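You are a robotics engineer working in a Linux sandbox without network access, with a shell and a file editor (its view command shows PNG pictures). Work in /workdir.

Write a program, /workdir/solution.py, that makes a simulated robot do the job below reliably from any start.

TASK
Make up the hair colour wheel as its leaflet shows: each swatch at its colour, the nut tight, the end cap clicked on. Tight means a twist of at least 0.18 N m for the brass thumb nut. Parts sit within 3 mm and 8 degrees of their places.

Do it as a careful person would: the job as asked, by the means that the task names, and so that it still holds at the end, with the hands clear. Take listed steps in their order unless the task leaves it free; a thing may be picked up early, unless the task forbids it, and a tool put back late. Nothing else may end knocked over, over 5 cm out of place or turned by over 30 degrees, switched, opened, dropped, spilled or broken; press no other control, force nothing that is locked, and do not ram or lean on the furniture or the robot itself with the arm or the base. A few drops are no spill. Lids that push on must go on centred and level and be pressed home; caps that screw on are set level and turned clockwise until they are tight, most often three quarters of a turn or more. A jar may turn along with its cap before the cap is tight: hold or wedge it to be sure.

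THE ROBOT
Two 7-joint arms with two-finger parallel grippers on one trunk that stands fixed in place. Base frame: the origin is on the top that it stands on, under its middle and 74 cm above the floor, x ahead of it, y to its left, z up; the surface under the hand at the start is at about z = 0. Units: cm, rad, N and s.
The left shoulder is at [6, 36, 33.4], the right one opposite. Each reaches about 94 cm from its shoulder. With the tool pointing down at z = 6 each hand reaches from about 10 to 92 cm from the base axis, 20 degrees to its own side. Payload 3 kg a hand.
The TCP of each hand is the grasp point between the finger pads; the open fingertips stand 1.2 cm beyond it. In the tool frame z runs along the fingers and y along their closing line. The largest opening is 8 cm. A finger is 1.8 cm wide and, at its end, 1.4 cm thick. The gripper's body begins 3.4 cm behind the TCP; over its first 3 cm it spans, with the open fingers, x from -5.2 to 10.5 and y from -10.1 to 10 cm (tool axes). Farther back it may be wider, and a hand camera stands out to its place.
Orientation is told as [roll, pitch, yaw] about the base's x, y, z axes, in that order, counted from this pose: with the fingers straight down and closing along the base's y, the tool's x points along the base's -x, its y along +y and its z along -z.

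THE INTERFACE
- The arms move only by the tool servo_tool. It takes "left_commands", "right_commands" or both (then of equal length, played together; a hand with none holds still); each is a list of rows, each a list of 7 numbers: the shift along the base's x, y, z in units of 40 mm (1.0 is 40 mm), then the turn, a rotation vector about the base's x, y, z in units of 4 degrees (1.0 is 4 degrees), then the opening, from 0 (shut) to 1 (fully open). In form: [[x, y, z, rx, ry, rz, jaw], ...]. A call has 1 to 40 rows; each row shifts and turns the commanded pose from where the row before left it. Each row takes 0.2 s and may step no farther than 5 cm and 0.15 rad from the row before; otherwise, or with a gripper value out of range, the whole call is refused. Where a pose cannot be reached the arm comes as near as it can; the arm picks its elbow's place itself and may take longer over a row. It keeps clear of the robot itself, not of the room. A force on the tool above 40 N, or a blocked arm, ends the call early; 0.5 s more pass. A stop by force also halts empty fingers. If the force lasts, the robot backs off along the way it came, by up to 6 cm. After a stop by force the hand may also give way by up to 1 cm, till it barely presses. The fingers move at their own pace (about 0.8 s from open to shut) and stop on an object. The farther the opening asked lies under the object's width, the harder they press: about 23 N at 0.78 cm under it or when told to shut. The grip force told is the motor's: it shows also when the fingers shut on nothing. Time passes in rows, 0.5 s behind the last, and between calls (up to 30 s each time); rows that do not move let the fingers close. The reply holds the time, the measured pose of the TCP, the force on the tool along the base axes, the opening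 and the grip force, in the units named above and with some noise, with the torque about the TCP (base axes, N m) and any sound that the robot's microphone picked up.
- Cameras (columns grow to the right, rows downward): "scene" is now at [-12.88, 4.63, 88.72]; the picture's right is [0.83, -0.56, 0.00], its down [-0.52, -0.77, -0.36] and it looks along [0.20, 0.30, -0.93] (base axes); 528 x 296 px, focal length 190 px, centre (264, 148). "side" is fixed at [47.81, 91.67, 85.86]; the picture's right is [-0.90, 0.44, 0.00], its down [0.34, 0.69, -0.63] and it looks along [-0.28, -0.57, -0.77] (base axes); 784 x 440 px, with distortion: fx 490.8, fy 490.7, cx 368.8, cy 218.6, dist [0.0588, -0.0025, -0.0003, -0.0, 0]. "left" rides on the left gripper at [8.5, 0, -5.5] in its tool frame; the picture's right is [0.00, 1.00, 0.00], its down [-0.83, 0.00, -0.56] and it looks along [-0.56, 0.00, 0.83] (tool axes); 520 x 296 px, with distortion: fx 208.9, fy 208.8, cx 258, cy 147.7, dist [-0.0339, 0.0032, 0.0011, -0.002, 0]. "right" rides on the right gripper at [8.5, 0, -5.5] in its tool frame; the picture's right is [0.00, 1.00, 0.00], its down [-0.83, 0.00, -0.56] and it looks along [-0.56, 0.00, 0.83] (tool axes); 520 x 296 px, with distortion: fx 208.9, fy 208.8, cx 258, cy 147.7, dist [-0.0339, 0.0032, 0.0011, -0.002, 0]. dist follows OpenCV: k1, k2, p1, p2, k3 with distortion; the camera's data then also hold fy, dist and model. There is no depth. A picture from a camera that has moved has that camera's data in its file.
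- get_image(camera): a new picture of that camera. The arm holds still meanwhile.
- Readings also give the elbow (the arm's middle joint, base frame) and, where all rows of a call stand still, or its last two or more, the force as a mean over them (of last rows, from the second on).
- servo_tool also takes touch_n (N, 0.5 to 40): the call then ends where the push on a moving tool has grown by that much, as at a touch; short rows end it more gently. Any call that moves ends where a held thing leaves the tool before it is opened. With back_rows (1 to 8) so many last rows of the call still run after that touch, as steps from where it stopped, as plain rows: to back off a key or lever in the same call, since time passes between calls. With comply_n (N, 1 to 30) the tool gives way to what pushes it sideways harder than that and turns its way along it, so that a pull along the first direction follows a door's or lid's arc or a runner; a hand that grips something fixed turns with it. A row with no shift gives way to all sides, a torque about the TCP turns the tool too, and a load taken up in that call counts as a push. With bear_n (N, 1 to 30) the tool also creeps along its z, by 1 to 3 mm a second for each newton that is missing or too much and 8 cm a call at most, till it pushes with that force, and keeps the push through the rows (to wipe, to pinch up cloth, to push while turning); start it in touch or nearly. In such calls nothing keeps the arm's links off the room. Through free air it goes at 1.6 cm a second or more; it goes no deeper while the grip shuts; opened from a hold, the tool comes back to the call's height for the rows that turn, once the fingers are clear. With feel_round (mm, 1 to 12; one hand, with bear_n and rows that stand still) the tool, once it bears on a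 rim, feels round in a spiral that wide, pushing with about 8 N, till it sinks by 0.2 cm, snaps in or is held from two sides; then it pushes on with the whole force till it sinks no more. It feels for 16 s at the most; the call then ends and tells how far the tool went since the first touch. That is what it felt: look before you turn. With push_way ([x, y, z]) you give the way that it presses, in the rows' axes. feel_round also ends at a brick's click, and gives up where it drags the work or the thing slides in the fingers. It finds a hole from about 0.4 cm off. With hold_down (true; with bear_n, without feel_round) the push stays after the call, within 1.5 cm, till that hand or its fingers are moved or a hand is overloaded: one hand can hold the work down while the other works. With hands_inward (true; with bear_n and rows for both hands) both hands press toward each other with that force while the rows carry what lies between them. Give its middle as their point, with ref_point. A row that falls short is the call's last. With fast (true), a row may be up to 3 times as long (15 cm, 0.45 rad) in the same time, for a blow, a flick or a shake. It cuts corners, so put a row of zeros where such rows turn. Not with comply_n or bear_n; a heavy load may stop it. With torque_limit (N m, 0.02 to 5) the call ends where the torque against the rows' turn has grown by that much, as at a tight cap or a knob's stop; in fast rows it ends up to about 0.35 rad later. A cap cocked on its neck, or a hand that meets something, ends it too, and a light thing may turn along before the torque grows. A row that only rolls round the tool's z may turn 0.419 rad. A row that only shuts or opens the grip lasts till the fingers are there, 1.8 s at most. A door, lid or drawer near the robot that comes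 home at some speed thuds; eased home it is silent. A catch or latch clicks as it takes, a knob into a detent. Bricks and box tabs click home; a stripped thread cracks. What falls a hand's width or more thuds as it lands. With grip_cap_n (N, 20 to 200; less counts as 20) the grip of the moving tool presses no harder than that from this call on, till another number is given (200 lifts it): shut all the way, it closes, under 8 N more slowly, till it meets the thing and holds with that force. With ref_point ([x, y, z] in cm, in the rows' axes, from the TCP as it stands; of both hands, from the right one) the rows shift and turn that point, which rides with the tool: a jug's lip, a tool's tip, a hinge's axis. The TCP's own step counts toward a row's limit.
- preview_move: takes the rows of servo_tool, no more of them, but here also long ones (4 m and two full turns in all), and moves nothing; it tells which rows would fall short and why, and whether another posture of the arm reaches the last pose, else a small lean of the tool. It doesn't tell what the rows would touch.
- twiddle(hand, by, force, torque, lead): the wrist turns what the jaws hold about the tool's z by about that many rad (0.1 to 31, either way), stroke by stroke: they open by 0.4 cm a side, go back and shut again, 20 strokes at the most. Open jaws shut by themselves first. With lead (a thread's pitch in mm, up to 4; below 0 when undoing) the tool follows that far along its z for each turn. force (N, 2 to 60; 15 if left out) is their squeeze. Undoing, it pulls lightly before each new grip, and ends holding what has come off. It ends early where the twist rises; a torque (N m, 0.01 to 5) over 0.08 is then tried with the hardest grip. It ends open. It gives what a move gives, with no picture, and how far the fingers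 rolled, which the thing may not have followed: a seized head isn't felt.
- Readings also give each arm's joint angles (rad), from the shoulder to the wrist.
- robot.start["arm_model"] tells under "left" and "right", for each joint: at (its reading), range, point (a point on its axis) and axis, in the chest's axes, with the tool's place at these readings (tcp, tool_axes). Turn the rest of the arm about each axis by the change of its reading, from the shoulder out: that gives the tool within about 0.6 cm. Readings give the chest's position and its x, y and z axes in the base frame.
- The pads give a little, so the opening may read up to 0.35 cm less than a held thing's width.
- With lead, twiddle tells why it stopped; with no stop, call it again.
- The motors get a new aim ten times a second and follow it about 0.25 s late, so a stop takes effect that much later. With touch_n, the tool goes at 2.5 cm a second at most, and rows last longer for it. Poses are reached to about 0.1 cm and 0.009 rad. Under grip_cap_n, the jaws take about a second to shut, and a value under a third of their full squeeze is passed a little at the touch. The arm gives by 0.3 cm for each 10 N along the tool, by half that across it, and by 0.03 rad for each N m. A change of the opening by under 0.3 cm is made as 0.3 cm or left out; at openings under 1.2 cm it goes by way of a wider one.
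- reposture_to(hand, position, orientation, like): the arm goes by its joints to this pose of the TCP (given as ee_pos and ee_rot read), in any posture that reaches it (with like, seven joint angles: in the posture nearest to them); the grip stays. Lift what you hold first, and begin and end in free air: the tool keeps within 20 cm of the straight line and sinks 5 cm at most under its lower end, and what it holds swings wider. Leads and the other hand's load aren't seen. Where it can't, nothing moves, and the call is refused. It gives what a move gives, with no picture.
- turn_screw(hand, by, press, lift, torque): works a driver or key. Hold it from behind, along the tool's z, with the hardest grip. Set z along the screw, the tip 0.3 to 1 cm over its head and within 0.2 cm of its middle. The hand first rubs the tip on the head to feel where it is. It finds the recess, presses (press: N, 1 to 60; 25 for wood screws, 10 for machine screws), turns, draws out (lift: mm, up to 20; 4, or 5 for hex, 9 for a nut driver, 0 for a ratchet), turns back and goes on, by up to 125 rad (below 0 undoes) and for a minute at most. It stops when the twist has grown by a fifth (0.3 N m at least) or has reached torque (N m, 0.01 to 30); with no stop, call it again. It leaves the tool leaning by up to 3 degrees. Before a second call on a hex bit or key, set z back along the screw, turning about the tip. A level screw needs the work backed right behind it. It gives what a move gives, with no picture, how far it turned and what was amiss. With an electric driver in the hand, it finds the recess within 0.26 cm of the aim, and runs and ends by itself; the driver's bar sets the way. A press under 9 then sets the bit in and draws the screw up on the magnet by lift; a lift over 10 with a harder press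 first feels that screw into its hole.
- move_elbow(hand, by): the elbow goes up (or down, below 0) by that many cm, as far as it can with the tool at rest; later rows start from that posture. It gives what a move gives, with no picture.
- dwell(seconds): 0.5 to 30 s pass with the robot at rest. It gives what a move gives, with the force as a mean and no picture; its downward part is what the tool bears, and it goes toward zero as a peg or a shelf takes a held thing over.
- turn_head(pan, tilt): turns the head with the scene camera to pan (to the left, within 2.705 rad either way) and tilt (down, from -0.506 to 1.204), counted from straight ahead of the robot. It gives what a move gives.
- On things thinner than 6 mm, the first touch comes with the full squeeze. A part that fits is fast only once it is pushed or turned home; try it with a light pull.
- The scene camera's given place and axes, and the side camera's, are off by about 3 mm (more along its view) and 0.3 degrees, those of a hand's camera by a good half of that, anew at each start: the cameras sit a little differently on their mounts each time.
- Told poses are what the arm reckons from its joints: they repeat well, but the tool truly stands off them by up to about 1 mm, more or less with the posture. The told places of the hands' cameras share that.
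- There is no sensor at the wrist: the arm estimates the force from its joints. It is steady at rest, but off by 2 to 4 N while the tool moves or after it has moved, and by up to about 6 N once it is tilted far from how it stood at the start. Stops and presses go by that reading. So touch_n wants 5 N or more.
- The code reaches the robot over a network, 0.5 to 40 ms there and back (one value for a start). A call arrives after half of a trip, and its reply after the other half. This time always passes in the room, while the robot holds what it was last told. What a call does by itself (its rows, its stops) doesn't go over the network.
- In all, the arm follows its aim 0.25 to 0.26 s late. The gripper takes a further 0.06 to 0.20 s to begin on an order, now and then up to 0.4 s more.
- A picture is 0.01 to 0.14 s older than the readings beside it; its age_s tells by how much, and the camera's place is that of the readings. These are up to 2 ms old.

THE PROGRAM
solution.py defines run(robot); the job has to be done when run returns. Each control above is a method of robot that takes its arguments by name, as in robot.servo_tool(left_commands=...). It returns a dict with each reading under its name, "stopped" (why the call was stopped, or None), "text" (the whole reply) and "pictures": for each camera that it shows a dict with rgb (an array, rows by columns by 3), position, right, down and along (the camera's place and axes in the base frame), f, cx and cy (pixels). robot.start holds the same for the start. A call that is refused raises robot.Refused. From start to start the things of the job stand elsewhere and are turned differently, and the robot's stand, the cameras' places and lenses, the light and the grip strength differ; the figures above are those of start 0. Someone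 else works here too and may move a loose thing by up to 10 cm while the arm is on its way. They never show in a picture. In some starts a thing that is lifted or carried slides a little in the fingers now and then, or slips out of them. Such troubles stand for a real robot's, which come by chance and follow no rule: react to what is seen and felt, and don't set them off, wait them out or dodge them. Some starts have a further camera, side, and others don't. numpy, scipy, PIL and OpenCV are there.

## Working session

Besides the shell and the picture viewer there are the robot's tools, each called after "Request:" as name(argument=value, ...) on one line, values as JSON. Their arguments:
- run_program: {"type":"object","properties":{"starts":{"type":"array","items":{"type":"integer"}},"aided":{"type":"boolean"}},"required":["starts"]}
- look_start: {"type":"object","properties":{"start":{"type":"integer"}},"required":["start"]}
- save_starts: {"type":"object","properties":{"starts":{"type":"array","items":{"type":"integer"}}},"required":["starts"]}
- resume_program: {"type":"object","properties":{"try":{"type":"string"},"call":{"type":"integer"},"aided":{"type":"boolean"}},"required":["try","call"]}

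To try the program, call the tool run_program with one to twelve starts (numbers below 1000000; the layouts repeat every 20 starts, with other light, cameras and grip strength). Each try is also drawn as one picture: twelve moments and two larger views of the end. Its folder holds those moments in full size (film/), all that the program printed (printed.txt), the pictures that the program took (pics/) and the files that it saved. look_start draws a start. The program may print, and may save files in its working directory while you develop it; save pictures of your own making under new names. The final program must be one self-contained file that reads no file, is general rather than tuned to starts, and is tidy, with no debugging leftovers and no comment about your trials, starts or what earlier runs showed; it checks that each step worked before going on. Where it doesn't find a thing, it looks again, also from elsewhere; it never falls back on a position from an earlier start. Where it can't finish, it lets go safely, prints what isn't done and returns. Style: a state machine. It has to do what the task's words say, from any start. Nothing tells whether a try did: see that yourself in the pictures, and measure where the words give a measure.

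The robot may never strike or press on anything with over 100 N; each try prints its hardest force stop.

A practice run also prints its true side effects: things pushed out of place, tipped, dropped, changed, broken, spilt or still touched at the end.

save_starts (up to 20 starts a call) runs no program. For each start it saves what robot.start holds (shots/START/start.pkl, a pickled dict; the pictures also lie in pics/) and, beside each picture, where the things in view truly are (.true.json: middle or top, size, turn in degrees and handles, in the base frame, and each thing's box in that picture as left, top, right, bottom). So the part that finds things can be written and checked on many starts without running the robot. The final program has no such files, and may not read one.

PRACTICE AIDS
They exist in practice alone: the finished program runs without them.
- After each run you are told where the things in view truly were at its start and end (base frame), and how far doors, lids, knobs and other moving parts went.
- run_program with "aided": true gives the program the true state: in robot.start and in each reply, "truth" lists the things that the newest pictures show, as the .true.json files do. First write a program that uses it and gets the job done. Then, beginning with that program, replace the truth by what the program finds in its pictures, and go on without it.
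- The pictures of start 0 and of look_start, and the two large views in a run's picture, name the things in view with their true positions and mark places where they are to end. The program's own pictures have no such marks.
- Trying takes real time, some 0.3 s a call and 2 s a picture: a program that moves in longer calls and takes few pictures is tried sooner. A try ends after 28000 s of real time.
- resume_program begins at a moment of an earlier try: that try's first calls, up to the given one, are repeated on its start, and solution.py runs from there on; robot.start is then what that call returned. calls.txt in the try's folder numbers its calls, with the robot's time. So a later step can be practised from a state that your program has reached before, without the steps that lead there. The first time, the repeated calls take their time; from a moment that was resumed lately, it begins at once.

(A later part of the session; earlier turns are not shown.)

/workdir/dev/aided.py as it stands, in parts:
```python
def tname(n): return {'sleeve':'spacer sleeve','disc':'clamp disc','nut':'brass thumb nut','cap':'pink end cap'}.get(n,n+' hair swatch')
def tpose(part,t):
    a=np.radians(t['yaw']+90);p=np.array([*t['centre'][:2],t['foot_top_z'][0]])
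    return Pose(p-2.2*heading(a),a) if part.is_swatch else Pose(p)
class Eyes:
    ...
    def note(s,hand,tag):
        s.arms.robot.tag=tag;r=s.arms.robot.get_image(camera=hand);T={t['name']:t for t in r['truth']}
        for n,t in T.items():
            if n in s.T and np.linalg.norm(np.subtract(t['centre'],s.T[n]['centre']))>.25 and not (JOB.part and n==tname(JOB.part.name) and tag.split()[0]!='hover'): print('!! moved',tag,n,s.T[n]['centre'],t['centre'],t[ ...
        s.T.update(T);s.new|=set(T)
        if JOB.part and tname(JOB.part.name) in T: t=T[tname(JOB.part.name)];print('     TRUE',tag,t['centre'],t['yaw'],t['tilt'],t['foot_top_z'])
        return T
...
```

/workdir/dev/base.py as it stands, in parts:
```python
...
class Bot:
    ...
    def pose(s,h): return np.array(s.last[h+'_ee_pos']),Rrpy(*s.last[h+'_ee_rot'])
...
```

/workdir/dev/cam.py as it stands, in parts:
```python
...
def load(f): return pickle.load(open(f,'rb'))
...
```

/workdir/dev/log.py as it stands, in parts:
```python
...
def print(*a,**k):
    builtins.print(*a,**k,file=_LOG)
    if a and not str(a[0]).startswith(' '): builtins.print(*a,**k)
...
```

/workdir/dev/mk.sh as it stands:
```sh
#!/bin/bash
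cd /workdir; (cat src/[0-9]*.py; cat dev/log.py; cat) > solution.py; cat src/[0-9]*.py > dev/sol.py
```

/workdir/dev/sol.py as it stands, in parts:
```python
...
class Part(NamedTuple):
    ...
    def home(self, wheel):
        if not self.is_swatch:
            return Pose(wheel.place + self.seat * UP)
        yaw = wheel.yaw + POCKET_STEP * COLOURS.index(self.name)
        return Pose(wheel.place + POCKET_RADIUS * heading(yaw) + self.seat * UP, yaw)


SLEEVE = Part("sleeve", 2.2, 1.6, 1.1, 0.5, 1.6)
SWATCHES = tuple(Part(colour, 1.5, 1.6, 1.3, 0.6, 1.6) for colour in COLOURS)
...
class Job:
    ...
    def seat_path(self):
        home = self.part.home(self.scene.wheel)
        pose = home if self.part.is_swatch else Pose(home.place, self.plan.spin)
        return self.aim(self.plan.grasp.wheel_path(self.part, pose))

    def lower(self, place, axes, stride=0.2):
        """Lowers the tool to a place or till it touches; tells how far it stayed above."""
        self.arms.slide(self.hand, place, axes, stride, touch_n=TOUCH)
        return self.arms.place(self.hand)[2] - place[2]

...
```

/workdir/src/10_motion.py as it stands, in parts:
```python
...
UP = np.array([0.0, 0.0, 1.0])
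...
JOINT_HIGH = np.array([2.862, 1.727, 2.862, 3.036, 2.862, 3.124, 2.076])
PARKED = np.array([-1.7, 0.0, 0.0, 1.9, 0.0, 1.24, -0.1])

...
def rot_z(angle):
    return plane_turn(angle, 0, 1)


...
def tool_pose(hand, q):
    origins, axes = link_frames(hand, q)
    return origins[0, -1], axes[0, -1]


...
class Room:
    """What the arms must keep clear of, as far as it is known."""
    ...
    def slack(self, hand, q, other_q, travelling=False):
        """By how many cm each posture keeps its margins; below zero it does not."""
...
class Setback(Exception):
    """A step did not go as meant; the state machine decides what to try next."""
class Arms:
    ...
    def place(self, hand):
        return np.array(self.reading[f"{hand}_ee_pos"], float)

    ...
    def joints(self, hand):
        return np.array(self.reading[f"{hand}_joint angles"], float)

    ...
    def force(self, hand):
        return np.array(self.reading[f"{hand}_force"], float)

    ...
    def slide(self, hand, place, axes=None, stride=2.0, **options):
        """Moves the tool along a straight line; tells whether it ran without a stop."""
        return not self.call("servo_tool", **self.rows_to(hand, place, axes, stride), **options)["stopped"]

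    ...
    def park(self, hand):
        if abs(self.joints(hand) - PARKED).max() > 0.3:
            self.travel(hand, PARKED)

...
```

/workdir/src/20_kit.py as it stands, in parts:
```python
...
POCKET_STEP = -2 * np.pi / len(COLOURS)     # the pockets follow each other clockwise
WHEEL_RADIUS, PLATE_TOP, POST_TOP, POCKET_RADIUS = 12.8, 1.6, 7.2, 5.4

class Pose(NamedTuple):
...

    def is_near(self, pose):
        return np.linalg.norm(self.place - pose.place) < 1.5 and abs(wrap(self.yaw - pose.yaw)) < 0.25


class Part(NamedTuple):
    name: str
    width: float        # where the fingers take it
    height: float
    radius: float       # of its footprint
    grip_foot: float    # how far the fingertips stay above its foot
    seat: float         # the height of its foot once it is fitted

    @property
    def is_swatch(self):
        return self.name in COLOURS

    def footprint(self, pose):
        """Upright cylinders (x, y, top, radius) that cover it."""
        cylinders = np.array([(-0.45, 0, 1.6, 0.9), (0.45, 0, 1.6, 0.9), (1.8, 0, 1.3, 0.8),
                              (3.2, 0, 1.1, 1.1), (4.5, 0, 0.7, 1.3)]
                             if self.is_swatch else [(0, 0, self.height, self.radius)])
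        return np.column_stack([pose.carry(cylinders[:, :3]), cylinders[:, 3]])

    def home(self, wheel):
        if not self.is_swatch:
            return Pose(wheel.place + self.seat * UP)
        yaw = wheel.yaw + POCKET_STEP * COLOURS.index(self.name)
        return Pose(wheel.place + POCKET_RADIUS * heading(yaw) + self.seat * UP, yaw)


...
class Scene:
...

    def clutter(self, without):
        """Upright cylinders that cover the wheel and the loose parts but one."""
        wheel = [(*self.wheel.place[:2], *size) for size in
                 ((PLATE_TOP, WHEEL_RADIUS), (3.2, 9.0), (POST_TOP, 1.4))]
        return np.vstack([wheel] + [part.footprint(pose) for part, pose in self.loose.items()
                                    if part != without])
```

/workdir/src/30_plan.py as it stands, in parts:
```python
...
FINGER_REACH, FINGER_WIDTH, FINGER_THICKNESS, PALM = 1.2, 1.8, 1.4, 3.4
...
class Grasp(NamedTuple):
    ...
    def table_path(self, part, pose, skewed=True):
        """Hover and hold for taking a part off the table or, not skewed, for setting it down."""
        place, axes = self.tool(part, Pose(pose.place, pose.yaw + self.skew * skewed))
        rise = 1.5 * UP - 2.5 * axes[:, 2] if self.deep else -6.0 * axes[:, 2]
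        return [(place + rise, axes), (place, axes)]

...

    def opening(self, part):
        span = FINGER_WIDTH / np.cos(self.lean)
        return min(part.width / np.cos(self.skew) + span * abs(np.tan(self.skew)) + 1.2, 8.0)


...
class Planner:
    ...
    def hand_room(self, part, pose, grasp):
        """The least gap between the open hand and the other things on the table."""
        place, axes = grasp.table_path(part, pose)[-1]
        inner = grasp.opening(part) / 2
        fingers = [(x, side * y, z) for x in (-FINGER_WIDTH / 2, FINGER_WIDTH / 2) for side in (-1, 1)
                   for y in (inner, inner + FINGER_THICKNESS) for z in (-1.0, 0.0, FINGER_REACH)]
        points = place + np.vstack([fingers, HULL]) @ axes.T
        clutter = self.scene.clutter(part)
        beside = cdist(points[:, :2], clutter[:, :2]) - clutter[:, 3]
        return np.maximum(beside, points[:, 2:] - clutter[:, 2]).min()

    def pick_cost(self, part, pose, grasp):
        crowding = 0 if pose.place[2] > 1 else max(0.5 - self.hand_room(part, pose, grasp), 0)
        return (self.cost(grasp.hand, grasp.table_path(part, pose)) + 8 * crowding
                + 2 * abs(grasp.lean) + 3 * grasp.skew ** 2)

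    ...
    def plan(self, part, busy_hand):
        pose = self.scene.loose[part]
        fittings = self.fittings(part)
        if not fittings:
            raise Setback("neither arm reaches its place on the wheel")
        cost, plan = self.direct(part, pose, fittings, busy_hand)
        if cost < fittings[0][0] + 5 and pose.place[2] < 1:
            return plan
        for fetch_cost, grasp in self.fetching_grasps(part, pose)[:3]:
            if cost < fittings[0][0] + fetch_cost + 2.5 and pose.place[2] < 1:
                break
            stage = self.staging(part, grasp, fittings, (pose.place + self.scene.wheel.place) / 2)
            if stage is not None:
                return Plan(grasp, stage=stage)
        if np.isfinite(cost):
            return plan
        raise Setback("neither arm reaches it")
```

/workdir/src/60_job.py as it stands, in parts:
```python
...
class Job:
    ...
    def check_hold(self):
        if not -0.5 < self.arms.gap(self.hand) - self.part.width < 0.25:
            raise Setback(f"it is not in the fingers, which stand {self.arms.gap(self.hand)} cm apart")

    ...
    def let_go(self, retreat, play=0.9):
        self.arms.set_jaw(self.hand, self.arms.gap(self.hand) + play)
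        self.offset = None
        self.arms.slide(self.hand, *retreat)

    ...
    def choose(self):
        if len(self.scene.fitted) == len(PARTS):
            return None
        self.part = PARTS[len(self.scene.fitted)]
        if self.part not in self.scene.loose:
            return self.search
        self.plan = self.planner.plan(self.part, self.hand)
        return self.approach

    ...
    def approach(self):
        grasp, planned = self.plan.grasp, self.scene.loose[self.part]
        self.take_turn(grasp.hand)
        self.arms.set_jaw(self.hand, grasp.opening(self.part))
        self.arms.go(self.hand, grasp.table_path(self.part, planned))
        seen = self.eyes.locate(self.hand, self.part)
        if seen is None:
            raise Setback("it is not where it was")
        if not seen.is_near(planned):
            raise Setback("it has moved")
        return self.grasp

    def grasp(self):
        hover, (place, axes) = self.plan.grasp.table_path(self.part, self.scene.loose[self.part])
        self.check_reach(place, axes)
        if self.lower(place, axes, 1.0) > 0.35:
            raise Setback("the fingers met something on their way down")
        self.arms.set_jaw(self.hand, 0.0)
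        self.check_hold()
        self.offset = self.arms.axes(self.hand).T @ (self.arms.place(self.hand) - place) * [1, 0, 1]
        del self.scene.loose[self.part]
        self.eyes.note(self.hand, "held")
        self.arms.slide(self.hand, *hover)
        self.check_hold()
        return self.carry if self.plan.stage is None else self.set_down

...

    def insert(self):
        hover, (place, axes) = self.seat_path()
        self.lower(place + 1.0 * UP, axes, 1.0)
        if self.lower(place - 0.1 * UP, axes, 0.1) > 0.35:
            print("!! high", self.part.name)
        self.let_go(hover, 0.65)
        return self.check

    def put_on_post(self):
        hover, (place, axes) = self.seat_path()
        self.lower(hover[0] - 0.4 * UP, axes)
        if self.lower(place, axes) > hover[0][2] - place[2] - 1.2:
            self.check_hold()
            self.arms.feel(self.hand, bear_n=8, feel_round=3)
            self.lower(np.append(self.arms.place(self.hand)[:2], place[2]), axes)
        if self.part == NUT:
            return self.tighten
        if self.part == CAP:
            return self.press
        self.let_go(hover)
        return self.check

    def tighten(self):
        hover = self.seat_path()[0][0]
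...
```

```bash
cd /workdir; sed -n '28,82p' runs/026_start8/log.txt | cut -c1-260
```

```text
  #28 pic right held
     TRUE held [31.8, 16.4, 0.8] -103.0 0 [0.0, 1.6]
  #29 t46.7 servo r  p[31.67,16.29,7.68] r[0.0,-0.007,1.749] F[0.3,-0.2,-1.1] T[-0.09,0.16,-0.1] g2.0 q[1.1,0.5,0.0,2.1,-0.0,0.5,-0.6] 
  #30 t48.6 repos r  p[41.84,5.55,13.85] r[-0.1,-0.038,1.513] F[-1.2,0.4,-0.4] T[-0.14,-0.24,-0.2] g2.0 q[0.9,0.3,-0.0,2.3,-0.1,0.5,-0.6] dq 0.02 
  #31 t51.0 repos r  p[26.98,-7.49,9.79] r[-0.002,0.0,1.745] F[0.0,-0.2,-0.2] T[0.08,0.04,-0.03] g2.0 q[0.8,-0.0,0.1,2.9,-0.0,0.3,-0.8] dq 0.09 
  #32 pic right wheel sleeve
     TRUE wheel sleeve [27.0, -7.5, 8.8] -103.0 1 [8.0, 9.7]
  #34 t52.1 servo r {'touch_n': 7.0} p[27.04,-7.46,9.33] r[-0.002,0.0,1.745] F[-0.2,-0.3,0.2] T[-0.02,-0.02,-0.07] g2.0 q[0.8,0.0,0.1,2.9,-0.0,0.3,-0.8] 
  #35 t53.5 servo r {'touch_n': 7.0} p[27.04,-7.45,8.97] r[-0.002,0.0,1.745] F[-0.7,-1.6,0.2] T[0.16,-0.11,-0.11] g2.0 q[0.8,0.0,0.1,2.9,-0.0,0.3,-0.8] stopped in row 4 (right hand): the force on the tool changed by as much as was asked; the commanded pose now
  #36 t59.2 servo r {'bear_n': 8,'feel_round': 3} p[26.99,-7.47,3.77] r[-0.003,-0.002,1.745] F[0.2,0.3,0.3] T[-0.05,-0.01,-0.06] g2.0 q[0.9,0.2,0.0,2.8,-0.1,0.1,-0.7] the right tool went since the first touch: [-0.05,-0.03,-5.17] | stopped in row 8 (right hand
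  #37 t60.4 servo r {'touch_n': 7.0} p[27.0,-7.51,4.21] r[-0.003,-0.002,1.745] F[0.5,0.0,-1.5] T[-0.08,-0.03,-0.1] g2.0 q[0.9,0.2,0.0,2.8,-0.1,0.1,-0.7] 
  #38 t61.8 servo r  p[27.0,-7.51,4.2] r[-0.003,-0.002,1.745] F[0.4,0.0,-1.2] T[-0.07,-0.05,-0.11] g2.88 q[0.9,0.2,0.0,2.8,-0.1,0.1,-0.7] 
  #39 t62.9 servo r  p[26.93,-7.45,9.82] r[0.003,0.005,1.746] F[-0.1,1.2,-1.2] T[-0.18,-0.16,-0.03] g2.88 q[0.8,-0.0,0.1,2.9,-0.0,0.3,-0.8] 
  #40 pic right check sleeve
     TRUE check sleeve [27.1, -7.5, 2.4] -103.0 0 [1.6, 3.2]
     SEAT sleeve [0.1 0.  0. ] 0 0
  #41 t66.0 repos r  p[51.88,-54.41,22.27] r[0.002,0.002,0.073] F[0.2,-0.6,0.4] T[0.01,0.04,-0.07] g2.88 q[0.1,-0.0,-0.5,2.4,-0.0,0.8,-0.5] dq 0.54 
  #42 t69.5 repos r  p[-1.22,-91.6,39.79] r[-0.002,-0.005,-1.599] F[1.6,-2.3,-1.1] T[0.14,0.12,0.05] g2.88 q[-0.6,-0.0,-1.1,1.9,-0.0,1.2,-0.1] dq 1.09 
  #43 t71.4 servo l  p[-1.18,91.61,39.73] r[-0.002,-0.004,1.599] F[1.0,-1.8,0.5] T[0.13,0.24,0.04] g2.76 q[-1.5,-0.0,-0.2,1.9,0.0,1.2,-0.1] 
  #44 t73.3 repos l  p[52.44,62.61,34.33] r[-0.291,-0.021,0.19] F[1.1,-1.7,1.7] T[0.16,0.42,0.05] g2.76 q[-0.8,0.0,0.2,2.0,0.3,1.2,-0.5] dq 0.05 
  #45 t75.1 repos l  p[46.77,4.74,30.77] r[-0.534,-0.232,-1.126] F[1.0,-2.5,0.3] T[0.13,0.32,0.11] g2.76 q[-0.2,0.0,0.7,2.1,0.6,1.2,-1.0] dq 0.08 
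  #46 t77.2 repos l  p[21.48,-24.85,7.77] r[0.001,-0.318,3.013] F[0.1,-0.1,0.4] T[0.03,0.15,0.04] g2.76 q[0.5,0.9,0.8,1.8,-0.4,0.9,-1.8] dq 0.01 
  #47 pic left hover black
     TRUE hover black [21.2, -24.8, 0.8] -97.0 1 [0.0, 1.6]
  #49 t80.1 servo l {'touch_n': 7.0} p[19.7,-24.62,1.97] r[-0.002,-0.311,3.024] F[1.4,-1.5,1.6] T[0.25,0.1,0.21] g2.76 q[0.6,1.0,0.7,1.8,-0.5,0.8,-1.7] 
  #50 t81.2 servo l  p[19.7,-24.62,1.98] r[-0.002,-0.311,3.024] F[1.4,-1.8,1.6] T[0.27,0.1,0.2] g1.44 q[0.6,1.0,0.7,1.8,-0.5,0.8,-1.7] 
  #51 pic left held
     TRUE held [21.2, -24.8, 0.8] -97.0 0 [0.0, 1.6]
  #52 t82.6 servo l  p[21.55,-24.88,7.76] r[-0.002,-0.311,3.024] F[1.8,-1.1,0.1] T[0.04,0.17,0.11] g1.44 q[0.5,0.9,0.8,1.8,-0.4,0.9,-1.8] 
  #53 t83.6 repos l  p[24.35,-22.51,11.84] r[-0.022,-0.25,3.08] F[1.6,-1.3,0.7] T[0.14,0.06,0.11] g1.44 q[0.5,0.7,0.8,1.9,-0.3,0.9,-1.8] dq 0.01 
  #54 t85.7 repos l  p[33.1,-7.5,10.0] r[-0.002,-0.314,-3.122] F[0.7,-1.7,0.8] T[0.16,0.04,-0.01] g1.44 q[0.3,0.4,0.6,2.2,0.0,0.7,-2.2] dq 0.01 
  #55 pic left wheel black
     TRUE wheel black [34.6, -7.5, 8.8] -89.0 1 [8.0, 9.6]
  #57 t89.2 servo l {'touch_n': 7.0} p[33.1,-7.28,4.6] r[-0.002,-0.314,-3.122] F[0.6,-0.7,0.7] T[0.0,0.11,0.26] g1.44 q[0.4,0.6,0.5,2.2,-0.1,0.6,-2.2] 
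  #58 t92.2 servo l {'touch_n': 7.0} p[33.2,-7.35,3.72] r[0.003,-0.311,-3.128] F[1.4,-1.0,2.7] T[0.0,0.13,0.38] g1.44 q[0.4,0.6,0.5,2.2,-0.1,0.6,-2.2] stopped in row 12 (left hand): the force on the tool changed by as much as was asked; the commanded pose now 
  #59 t93.2 servo l  p[33.11,-7.4,3.72] r[0.003,-0.311,-3.128] F[0.7,-0.7,1.8] T[0.02,0.15,0.35] g2.12 q[0.4,0.6,0.5,2.2,-0.1,0.6,-2.2] 
  #60 t94.5 servo l  p[33.08,-7.33,9.99] r[0.007,-0.314,-3.129] F[-0.2,-0.8,1.0] T[-0.02,-0.12,-0.06] g2.12 q[0.3,0.4,0.6,2.2,0.0,0.7,-2.2] 
  #61 pic left check black
     TRUE check black [34.7, -7.4, 2.4] -88.0 1 [1.6, 3.2]
     SEAT black [ 0.1  -0.07  0.  ] 1.0 1
  #62 t97.3 repos r  p[-1.18,-91.56,39.75] r[-0.004,-0.005,-1.597] F[0.5,-1.5,-0.8] T[0.16,0.05,-0.04] g2.88 q[-0.6,-0.0,-1.1,1.9,-0.0,1.2,-0.1] dq 1.09 
  #63 t98.2 servo l  p[33.05,-7.33,9.94] r[-0.003,-0.318,-3.126] F[-0.1,-0.7,0.7] T[0.0,-0.09,-0.05] g2.72 q[0.3,0.4,0.6,2.2,-0.0,0.7,-2.2] 
  #64 t101.0 repos l  p[41.6,-5.64,14.89] r[-0.028,-0.105,-1.508] F[0.7,-1.5,0.2] T[0.02,0.2,-0.01] g2.72 q[0.6,0.3,0.3,2.3,0.0,0.5,-0.7] dq 0.04 
  #65 t103.2 repos l  p[41.37,8.86,7.8] r[0.0,0.002,-0.277] F[0.7,-2.1,-0.4] T[0.28,0.05,-0.01] g2.72 q[0.6,0.2,0.0,2.6,-0.0,0.3,0.4] dq 0.00 
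  #66 pic left hover brown
     TRUE hover brown [39.7, 9.3, 0.8] 74.0 1 [0.0, 1.6]
  #68 t106.1 servo l {'touch_n': 7.0} p[41.51,8.75,1.82] r[0.0,0.002,-0.279] F[-0.3,-1.0,0.0] T[-0.06,0.12,0.06] g2.72 q[0.6,0.4,0.0,2.5,-0.0,0.2,0.4] 
  #69 t107.2 servo l  p[41.5,8.76,1.82] r[0.0,0.002,-0.279] F[-0.2,-0.9,0.1] T[-0.08,0.15,0.06] g1.44 q[0.6,0.4,0.0,2.5,-0.0,0.2,0.4] 
  #70 pic left held
     TRUE held [39.7, 9.3, 0.8] 74.0 1 [0.0, 1.6]
  #71 t108.4 servo l  p[41.43,8.8,7.77] r[-0.002,-0.002,-0.279] F[0.1,-0.9,-0.2] T[0.08,0.09,-0.03] g1.44 q[0.6,0.2,0.0,2.6,-0.0,0.3,0.4] 
  #72 t110.9 repos l  p[33.03,-5.38,14.12] r[0.03,-0.101,-1.812] F[-1.1,-0.5,-0.2] T[-0.01,0.04,0.03] g1.44 q[0.9,0.2,0.1,2.5,0.1,0.4,-0.9] dq 0.03 
  #73 t113.9 repos l  p[31.67,-10.8,9.8] r[0.001,0.002,2.534] F[1.0,-1.7,0.8] T[0.09,0.21,0.02] g1.44 q[1.0,0.4,0.0,2.3,-0.0,0.5,-2.7] dq 0.03 
  #74 pic left wheel brown
     TRUE wheel brown [33.2, -11.9, 8.8] -125.0 1 [7.9, 9.6]
```

```bash
cd /workdir; sed -n '83,110p' runs/026_start8/log.txt | cut -c1-460;  grep "#36 " runs/026_start8/log.txt; cat dev/show.sh dev/tile.py
```

```text
  #76 t116.7 servo l {'touch_n': 7.0} p[31.65,-10.76,4.47] r[0.002,0.0,2.527] F[0.4,-1.3,-1.1] T[0.06,0.23,0.04] g1.44 q[1.0,0.5,0.1,2.3,-0.1,0.4,-2.6] 
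  #77 t118.4 servo l {'touch_n': 7.0} p[31.66,-10.76,4.06] r[0.002,0.0,2.527] F[-0.7,-1.5,0.2] T[0.04,0.0,0.11] g1.44 q[1.0,0.5,0.1,2.3,-0.1,0.4,-2.6] stopped in row 6 (left hand): the force on the tool changed by as much as was asked; the commanded pose now lies on the row's line,as far along as the tool got
!! high brown
  #78 t119.5 servo l  p[31.66,-10.76,4.05] r[0.002,0.0,2.527] F[-0.7,-1.4,-0.3] T[0.04,-0.01,0.1] g2.12 q[1.0,0.5,0.1,2.3,-0.1,0.4,-2.6] 
  #79 t120.6 servo l  p[31.7,-10.78,9.8] r[-0.004,-0.004,2.536] F[-1.2,-1.1,0.4] T[0.12,0.02,-0.04] g2.12 q[1.0,0.4,0.1,2.3,-0.1,0.5,-2.6] 
  #80 pic left check brown
     TRUE check brown [33.2, -11.9, 2.7] -125.0 6 [1.6, 3.8]
     SEAT brown [ 0.   -0.05  0.  ] 0.0 6
!! seat brown [ 0.   -0.05  0.  ] 0.0 6
brown: it does not sit in its place
  #81 t123.1 repos r  p[-1.18,-91.56,39.74] r[-0.004,-0.005,-1.597] F[0.7,-1.6,-0.7] T[0.22,0.09,-0.08] g2.88 q[-0.6,-0.0,-1.1,1.9,-0.0,1.2,-0.1] dq 1.09 
  #82 t126.9 repos l  p[31.75,-15.73,21.16] r[0.0,0.49,-1.571] F[-1.5,-0.6,-0.7] T[-0.21,-0.18,-0.24] g2.12 q[1.2,0.5,-0.1,1.7,-0.2,1.4,-0.4] dq 0.03 
  #83 pic left view
     TRUE view [33.2, -11.9, 2.7] -125.0 6 [1.6, 3.8]
  #84 t133.2 repos l  p[61.64,39.53,46.09] r[0.152,-0.042,-0.232] F[0.9,-0.7,-1.3] T[-0.02,0.07,0.11] g2.12 q[0.1,-0.1,-0.1,1.8,-0.1,1.3,-0.2] dq 0.22 
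  #85 t136.2 repos l  p[41.73,79.16,42.85] r[0.07,-0.026,0.681] F[1.1,-1.0,0.8] T[-0.1,0.24,0.04] g2.12 q[-0.7,-0.0,-0.1,1.9,-0.1,1.3,-0.2] dq 0.19 
  #86 t138.3 repos l  p[-1.28,91.55,39.69] r[0.002,0.0,1.599] F[0.3,-0.9,0.1] T[0.06,0.17,0.06] g2.12 q[-1.1,-0.0,-0.6,1.9,-0.0,1.2,-0.1] dq 0.58 
  #87 t139.6 servo r  p[-1.24,-91.57,39.7] r[-0.004,-0.005,-1.597] F[0.6,-1.6,-0.4] T[0.12,0.03,-0.07] g2.6 q[-0.6,-0.0,-1.1,1.9,-0.0,1.2,-0.1] 
  #88 t142.2 repos r  p[50.96,-58.62,20.76] r[-0.026,0.018,0.468] F[-0.6,1.3,-0.5] T[-0.2,-0.09,-0.03] g2.6 q[-0.0,0.0,-0.4,2.4,-0.0,0.7,-0.9] dq 0.12 
  #89 t144.7 repos r  p[31.47,-10.68,7.03] r[0.0,-0.001,2.533] F[0.7,-0.5,1.2] T[0.06,0.15,-0.07] g2.6 q[0.7,0.1,0.1,2.8,-0.0,0.2,-1.7] dq 0.11 
  #90 pic right hover brown
!! moved hover brown wheel leaflet [59.5, -8.7, 13.3] [62.4, 0.5, 13.3] 7.0 0
     TRUE hover brown [33.2, -11.9, 2.7] -125.0 6 [1.6, 3.8]
  #92 t146.8 servo r {'touch_n': 7.0} p[31.47,-10.56,4.37] r[-0.003,-0.002,2.532] F[0.9,0.5,4.9] T[-0.06,0.08,-0.04] g2.6 q[0.7,0.2,0.0,2.8,-0.0,0.1,-1.7] stopped in row 4 (right hand): the force on the tool changed by as much as was asked; the commanded pose now lies on the row's line,as far along as the tool got
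brown: the fingers met something on their way down
  #93 t147.7 servo r  p[31.32,-10.67,8.34] r[0.0,-0.002,2.532] F[0.3,0.1,-1.0] T[-0.07,0.08,-0.05] g2.6 q[0.7,0.1,0.1,2.8,-0.0,0.2,-1.7] 
  #94 t153.4 repos l  p[-1.25,91.66,39.67] r[0.0,0.002,1.599] F[0.1,-1.3,-0.2] T[0.0,0.11,0.07] g2.12 q[-1.1,0.0,-0.6,1.9,0.0,1.2,-0.1] dq 0.58 
  #95 t154.1 servo r  p[31.35,-10.65,8.32] r[0.0,-0.002,2.532] F[0.4,-0.1,-1.3] T[-0.07,0.07,-0.02] g2.6 q[0.7,0.1,0.1,2.8,-0.0,0.2,-1.7] 
  #36 t59.2 servo r {'bear_n': 8,'feel_round': 3} p[26.99,-7.47,3.77] r[-0.003,-0.002,1.745] F[0.2,0.3,0.3] T[-0.05,-0.01,-0.06] g2.0 q[0.9,0.2,0.0,2.8,-0.1,0.1,-0.7] the right tool went since the first touch: [-0.05,-0.03,-5.17] | stopped in row 8 (right hand): it sank and bears again,or is held from two sides; the commanded pose is now the measured one
#!/bin/bash
# show.sh rundir  : compact log
sed 's/ q\[[^]]*\]//; s/; the commanded pose is now the measured one//; s/the force on the tool changed by as much as was asked/TOUCH/; s/ (left hand)//; s/ (right hand)//' $1/log.txt
import sys,pickle,cv2,numpy as np
# tile.py out scale cols flip files...
out,sc,cols,flip=sys.argv[1],float(sys.argv[2]),int(sys.argv[3]),int(sys.argv[4])
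ims=[]
for f in sys.argv[5:]:
    im=pickle.load(open(f,'rb'))[0]['rgb'][:,:,::-1] if f.endswith('pkl') else cv2.imread(f)
    if flip: im=im[::-1,::-1]
    im=cv2.resize(im,None,fx=sc,fy=sc,interpolation=cv2.INTER_CUBIC if sc>=1 else cv2.INTER_AREA)
    if ims: im=cv2.resize(im,ims[0].shape[1::-1])
    cv2.putText(im,f.split('/')[-1],(4,14),0,.45,(0,255,255),1)
    ims.append(im)
while len(ims)%cols: ims.append(ims[0]*0)
cv2.imwrite(out,np.vstack([np.hstack(ims[i:i+cols]) for i in range(0,len(ims),cols)]))
```

View /workdir/runs/026_start8/film.png

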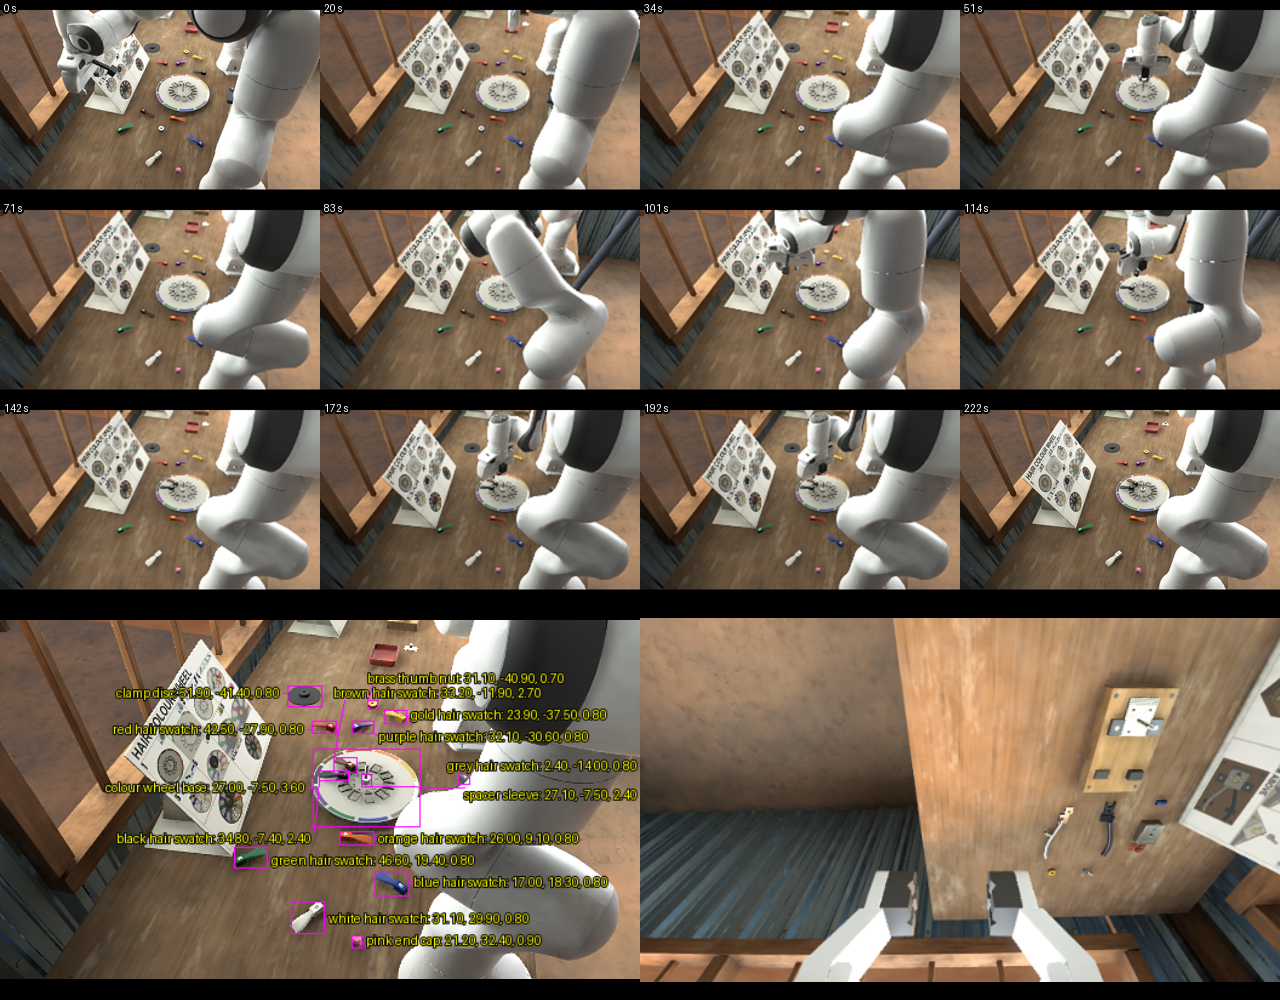

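```bash
cd /workdir; grep -n -i "force\|stop" runs/026_start8/calls.txt | cut -c1-220 | head; sed -n 30,40p runs/026_start8/calls.txt | cut -c1-200; cat runs/026_start8/printed.txt | tail -3
python3 - <<'E'
p='/workdir/src/10_motion.py';s=open(p).read()
s=s.replace('PARKED = np.array([-1.7, 0.0, 0.0, 1.9, 0.0, 1.24, -0.1])','PARKED = np.array([-1.6, -0.35, 0.0, 2.2, 0.0, 1.3, -0.8])')
s=s.replace('''        if abs(self.joints(hand) - PARKED).max() > 0.3:
''','''        if np.linalg.norm(self.place(hand) - tool_pose(hand, PARKED)[0]) > 3:
''')
open(p,'w').write(s)
E
(cat dev/aided.py; cat <<'E'
def probe(self):
    hover,(place,axes)=self.seat_path();hm=self.part.home(self.scene.wheel);Rz=rot_z(hm.yaw);out=[]
    for d in [(x,0) for x in (-.1,0,.1,.2,.3,.4,.5,.6)]+[(.2,y) for y in(-.35,-.25,-.15,.15,.25,.35)]:
        p=place+Rz@[*d,0]
        self.arms.slide(self.hand,p+1.0*UP,axes);self.arms.slide(self.hand,p+.85*UP,axes);a=(self.arms.place(self.hand)-place)@Rz
        self.lower(p-.2*UP,axes,.1);b=(self.arms.place(self.hand)-place)@Rz
        t=self.eyes.note(self.hand,'probe')[tname(self.part.name)];c=(tpose(self.part,t).place-hm.place)@Rz
        print('!!',d,a.round(2),b.round(2),c.round(2),t['tilt'],self.arms.force(self.hand))
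        self.arms.slide(self.hand,self.arms.place(self.hand)+(1-b[2])*UP)
    raise SystemExit
Job.insert=probe
def ch(self,old=Job.choose):
    if not self.scene.fitted: self.scene.fitted+=[SLEEVE,SWATCHES[0]]
    return old(self)
Job.choose=ch
VIEWS=VIEWS[2:3]
E
) | dev/mk.sh; cd dev; python3 -c "
from sol import *
print(tool_pose('right',PARKED)[0],Room().slack('right',PARKED,PARKED,True))"
```

```text
30 48.6 s reposture_to
31 51.0 s reposture_to
32 51.0 s get_image
33 51.0 s preview_move
34 52.1 s servo_tool
35 53.5 s servo_tool
36 59.2 s servo_tool
37 60.4 s servo_tool
38 61.8 s servo_tool
39 62.9 s servo_tool
40 62.9 s get_image
brown: the fingers met something on their way down
Not done: brown, red, orange, gold, white, grey, blue, green, purple, disc, nut, cap
!! real 91 sim 222.1
[  4.69400755 -80.70742923  42.48768738] [7.99971727]
```

Request:
run_program(starts=[8], aided=true)

```text
start 8: the program ran to its end; ended at 89 s after 89 calls; force stops 0; side effects: swatch brown is still touched; picture: runs/027_start8/film.png
truly, at the start (base frame, cm): colour wheel base middle [27.0, -7.5, 3.6], turned -89.0 degrees; black hair swatch middle [21.2, -24.8, 0.8], turned -97.0 degrees; brown hair swatch middle [39.7, 9.3, 0.8], turned 74.0 degrees; red hair swatch middle [42.5, -27.9, 0.8], turned -108.0 degrees; orange hair swatch middle [26.0, 9.1, 0.8], turned 97.0 degrees; gold hair swatch middle [23.9, -37.5, 0.8], turned -125.0 degrees; white hair swatch middle [31.1, 29.9, 0.8], turned -34.0 degrees; grey hair swatch middle [2.4, -14.0, 0.8], turned 47.0 degrees; blue hair swatch middle [17.0, 18.3, 0.8], turned -118.0 degrees; green hair swatch middle [46.6, 19.4, 0.8], turned 139.0 degrees; purple hair swatch middle [32.1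, -30.6, 0.8], turned 141.0 degrees; spacer sleeve middle [31.7, 16.3, 0.8], turned -106.0 degrees; clamp disc middle [51.9, -41.4, 0.8], turned -118.0 degrees; brass thumb nut middle [31.1, -40.9, 0.7], turned -157.0 degrees; pink end cap middle [21.2, 32.4, 0.9], turned 60.0 degrees; wheel leaflet middle [59.5, -8.7, 13.3], turned -90.0 degrees
truly, at the end (base frame, cm): colour wheel base middle [27.0, -7.5, 3.6], turned -89.0 degrees; black hair swatch middle [21.2, -24.8, 0.8], turned -97.0 degrees; brown hair swatch middle [33.6, -11.7, 3.4], turned -125.0 degrees; red hair swatch middle [42.5, -27.9, 0.8], turned -108.0 degrees; orange hair swatch middle [26.0, 9.1, 0.8], turned 97.0 degrees; gold hair swatch middle [23.9, -37.5, 0.8], turned -125.0 degrees; white hair swatch middle [31.1, 29.9, 0.8], turned -34.0 degrees; grey hair swatch middle [2.4, -14.0, 0.8], turned 47.0 degrees; blue hair swatch middle [17.0, 18.3, 0.8], turned -118.0 degrees; green hair swatch middle [46.6, 19.4, 0.8], turned 139.0 degrees; purple hair swatch middle [32.1, -30.6, 0.8], turned 141.0 degrees; spacer sleeve middle [31.7, 16.3, 0.8], turned -106.0 degrees; clamp disc middle [51.9, -41.4, 0.8], turned -118.0 degrees; brass thumb nut middle [31.1, -40.9, 0.7], turned -157.0 degrees; pink end cap middle [21.2, 32.4, 0.9], turned 60.0 degrees; wheel leaflet middle [59.5, -8.7, 13.3], turned -90.0 degrees
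!! (-0.1, 0) [-0.08 -0.    0.81] [-0.06 -0.01  0.65] [-0.14 -0.02  0.7 ] 0 [ 0.5 -1.   0.1]
!! (0, 0) [0.04 0.08 0.81] [ 0.09 -0.04  0.12] [0.08 0.01 0.1 ] 0 [ 1.3 -1.9  1.6]
!! (0.1, 0) [ 0.03 -0.02  0.78] [0.17 0.04 0.11] [0.17 0.07 0.1 ] 0 [ 0.3 -1.7  0.3]
!! (0.2, 0) [0.23 0.05 0.78] [ 0.17 -0.03  0.12] [ 0.14 -0.07  0.1 ] 0 [ 1.8 -1.7  0.4]
!! (0.3, 0) [0.28 0.01 0.95] [ 0.32 -0.03  0.35] [ 0.36 -0.04  0.4 ] 0 [ 1.9 -0.8  0.7]
!! (0.4, 0) [0.39 0.03 0.86] [ 0.46 -0.03  0.36] [0.44 0.02 0.4 ] 0 [ 0.5 -1.1  1. ]
!! (0.5, 0) [0.52 0.01 0.84] [ 0.59 -0.01  0.39] [0.58 0.03 0.4 ] 0 [ 0.5 -0.9  1.2]
!! (0.6, 0) [0.63 0.08 0.85] [ 0.67 -0.03  0.37] [ 0.64 -0.09  0.4 ] 0 [ 0.2 -0.7  1.8]
!! (0.2, -0.35) [ 0.3  -0.32  0.91] [ 0.29 -0.38  0.65] [ 0.23 -0.38  0.6 ] 0 [ 0.7 -1.3  0.3]
!! (0.2, -0.25) [ 0.3  -0.24  0.87] [ 0.32 -0.24  0.65] [ 0.26 -0.24  0.6 ] 0 [ 0.3 -1.4  1.4]
!! (0.2, -0.15) [ 0.15 -0.2   0.86] [ 0.22 -0.08  0.12] [ 0.14 -0.07  0.1 ] 0 [ 0.6 -0.9  0.4]
!! (0.2, 0.15) [0.13 0.18 0.94] [0.24 0.06 0.11] [0.17 0.07 0.1 ] 0 [ 0.1 -0.5  0. ]
!! (0.2, 0.25) [0.16 0.32 0.79] [0.21 0.28 0.65] [0.13 0.29 0.6 ] 0 [ 1.5 -1.5  1. ]
!! (0.2, 0.35) [0.21 0.42 0.82] [0.29 0.4  0.65] [0.3 0.4 0.6] 0 [ 0.2 -1.2  1. ]
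!! real 33 sim 88.8
```

```bash
cd /workdir; grep "stopped" runs/026_start8/log.txt | sed 's/ q\[[^]]*\]//' | cut -c1-250 | grep -v "as much as was asked"; python3 - <<'E'
import pickle,glob
for f in sorted(glob.glob('runs/026_start8/p*.pkl')):
    t=pickle.load(open(f,'rb'))[1]
    print(f[-9:],t['tag'],[l for l in t['text'].split('\n') if 'stops' in l])
E
```

```text
  #36 t59.2 servo r {'bear_n': 8,'feel_round': 3} p[26.99,-7.47,3.77] r[-0.003,-0.002,1.745] F[0.2,0.3,0.3] T[-0.05,-0.01,-0.06] g2.0 the right tool went since the first touch: [-0.05,-0.03,-5.17] | stopped in row 8 (right hand): it sank and bears ag
  #106 t166.3 servo r {'touch_n': 7.0} p[31.44,-10.64,4.35] r[-0.007,-0.004,2.533] F[1.9,-0.5,4.2] T[-0.06,0.06,-0.15] g2.8 stopped in row 5 (right hand): the force on the tool passed its limit at 40 N (the readings are from after the stop); the comm
  #120 t185.0 servo r {'touch_n': 7.0} p[31.36,-10.74,4.36] r[-0.001,-0.003,2.532] F[-0.8,0.5,3.0] T[-0.07,-0.07,-0.06] g2.8 stopped in row 5 (right hand): the force on the tool passed its limit at 40 N (the readings are from after the stop); the com
p0007.pkl view []
p0009.pkl view []
p0012.pkl view []
p0015.pkl view []
p0020.pkl view []
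p0024.pkl hover sleeve []
p0028.pkl held []
p0032.pkl wheel sleeve []
p0040.pkl check sleeve []
p0047.pkl hover black []
p0051.pkl held []
p0055.pkl wheel black []
p0061.pkl check black []
p0066.pkl hover brown []
p0070.pkl held []
p0074.pkl wheel brown []
p0080.pkl check brown []
p0083.pkl view []
p0090.pkl hover brown []
p0097.pkl hover brown []
p0104.pkl hover brown []
p0111.pkl hover brown ['stops so far: 1, the hardest at 40 N']
p0118.pkl hover brown ['stops so far: 1, the hardest at 40 N']
p0125.pkl hover brown ['stops so far: 2, the hardest at 40 N']
p0132.pkl hover brown ['stops so far: 2, the hardest at 40 N']
p0139.pkl hover brown ['stops so far: 2, the hardest at 40 N']
```

```bash
cd /workdir; python3 - <<'E'
p='src/20_kit.py';s=open(p).read()
s=s.replace('12.8, 1.6, 7.2, 5.4','12.8, 1.6, 7.2, 5.54')
a=s.index('    def clutter(')
s=s[:a]+'''    def clutter(self, without):
        """Upright cylinders that cover the wheel and all parts but one."""
        poses = {part: part.home(self.wheel) for part in self.fitted} | self.loose
        wheel = [(*self.wheel.place[:2], PLATE_TOP, WHEEL_RADIUS), (*self.wheel.place[:2], POST_TOP, 0.4)]
        return np.vstack([wheel] + [part.footprint(pose) for part, pose in poses.items() if part != without])
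'''
s=s.replace('(-0.45, 0, 1.6, 0.9), (0.45, 0, 1.6, 0.9), (1.8, 0, 1.3, 0.8),','(-0.5, 0, 1.6, 0.8), (0.5, 0, 1.6, 0.8), (1.8, 0, 1.3, 0.8),')
s=s.replace('''    def is_near(self, pose):''','''    @property
    def on_wheel(self):
        return self.place[2] > 1

    def is_near(self, pose):''')
open(p,'w').write(s)
p='src/30_plan.py';s=open(p).read()
s=s.replace('''    def opening(self, part):
        span = FINGER_WIDTH / np.cos(self.lean)
        return min(part.width / np.cos(self.skew) + span * abs(np.tan(self.skew)) + 1.2, 8.0)
''','''    def opening(self, part, pose):
        span = FINGER_WIDTH / np.cos(self.lean)
        play = 0.65 if pose.on_wheel else 1.2
        return min(part.width / np.cos(self.skew) + span * abs(np.tan(self.skew)) + play, 8.0)
''')
s=s.replace('grasp.opening(part) / 2','grasp.opening(part, pose) / 2')
s=s.replace('crowding = 0 if pose.place[2] > 1 else max(0.5 - self.hand_room(part, pose, grasp), 0)','crowding = max((0.0 if pose.on_wheel else 0.5) - self.hand_room(part, pose, grasp), 0)')
s=s.replace(' and pose.place[2] < 1:',':')
s=s.replace('''        return [(place + rise, axes), (place, axes)]''','''        return [(place + (6.0 * UP if pose.on_wheel else rise), axes), (place, axes)]''')
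open(p,'w').write(s)
p='src/60_job.py';s=open(p).read()
s=s.replace('grasp.opening(self.part))','grasp.opening(self.part, planned))')
s=s.replace('''        if self.lower(place, axes, 1.0) > 0.35:
''','''        way = (hover[0] - place) / (hover[0][2] - place[2])
        if self.lower(place + 1.6 * way, axes, 0.5) > 0.35 or self.lower(place, axes, 0.25) > 0.35:
''')
a=s.index('    def insert(');b=s.index('    def put_on_post(')
s=s[:a]+'''    def insert(self):
        """Lands the head on the pocket's low outer wall, then slides it inward till it drops in."""
        hover, (place, axes) = self.seat_path()
        outward, aside = rot_z(self.part.home(self.scene.wheel).yaw).T[:2]
        for shift in (0.0, 0.25, -0.25):
            start = place + 0.25 * outward + shift * aside
            self.lower(start + 1.0 * UP, axes, 0.5)
            height = landing = self.lower(start, axes, 0.1)
            blocked = False
            if landing > 0.23:
                blocked = not self.arms.slide(self.hand, start - 0.42 * outward + landing * UP, axes, 0.07, touch_n=5)
                here = self.arms.place(self.hand)
                height = self.lower(np.append(here[:2], place[2]), axes, 0.1)
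            self.check_hold()
            if shift or height > 0.23: print("!! insert", self.part.name, shift, round(landing, 2), round(height, 2), blocked)
            if height < 0.23 or landing - height > 0.15 or blocked:
                self.let_go(hover, 0.65)
                return self.check
            self.arms.slide(self.hand, self.arms.place(self.hand) + 0.4 * UP)
        self.arms.slide(self.hand, *hover)
        raise Setback("it does not go into its pocket")

'''+s[b:]
s=s.replace('''        if self.part not in self.scene.loose:
            return self.search''','''        if self.part not in self.scene.loose:
            return self.search''')
open(p,'w').write(s)
E
dev/mk.sh < dev/aided.py
```

```text
(no output)
```

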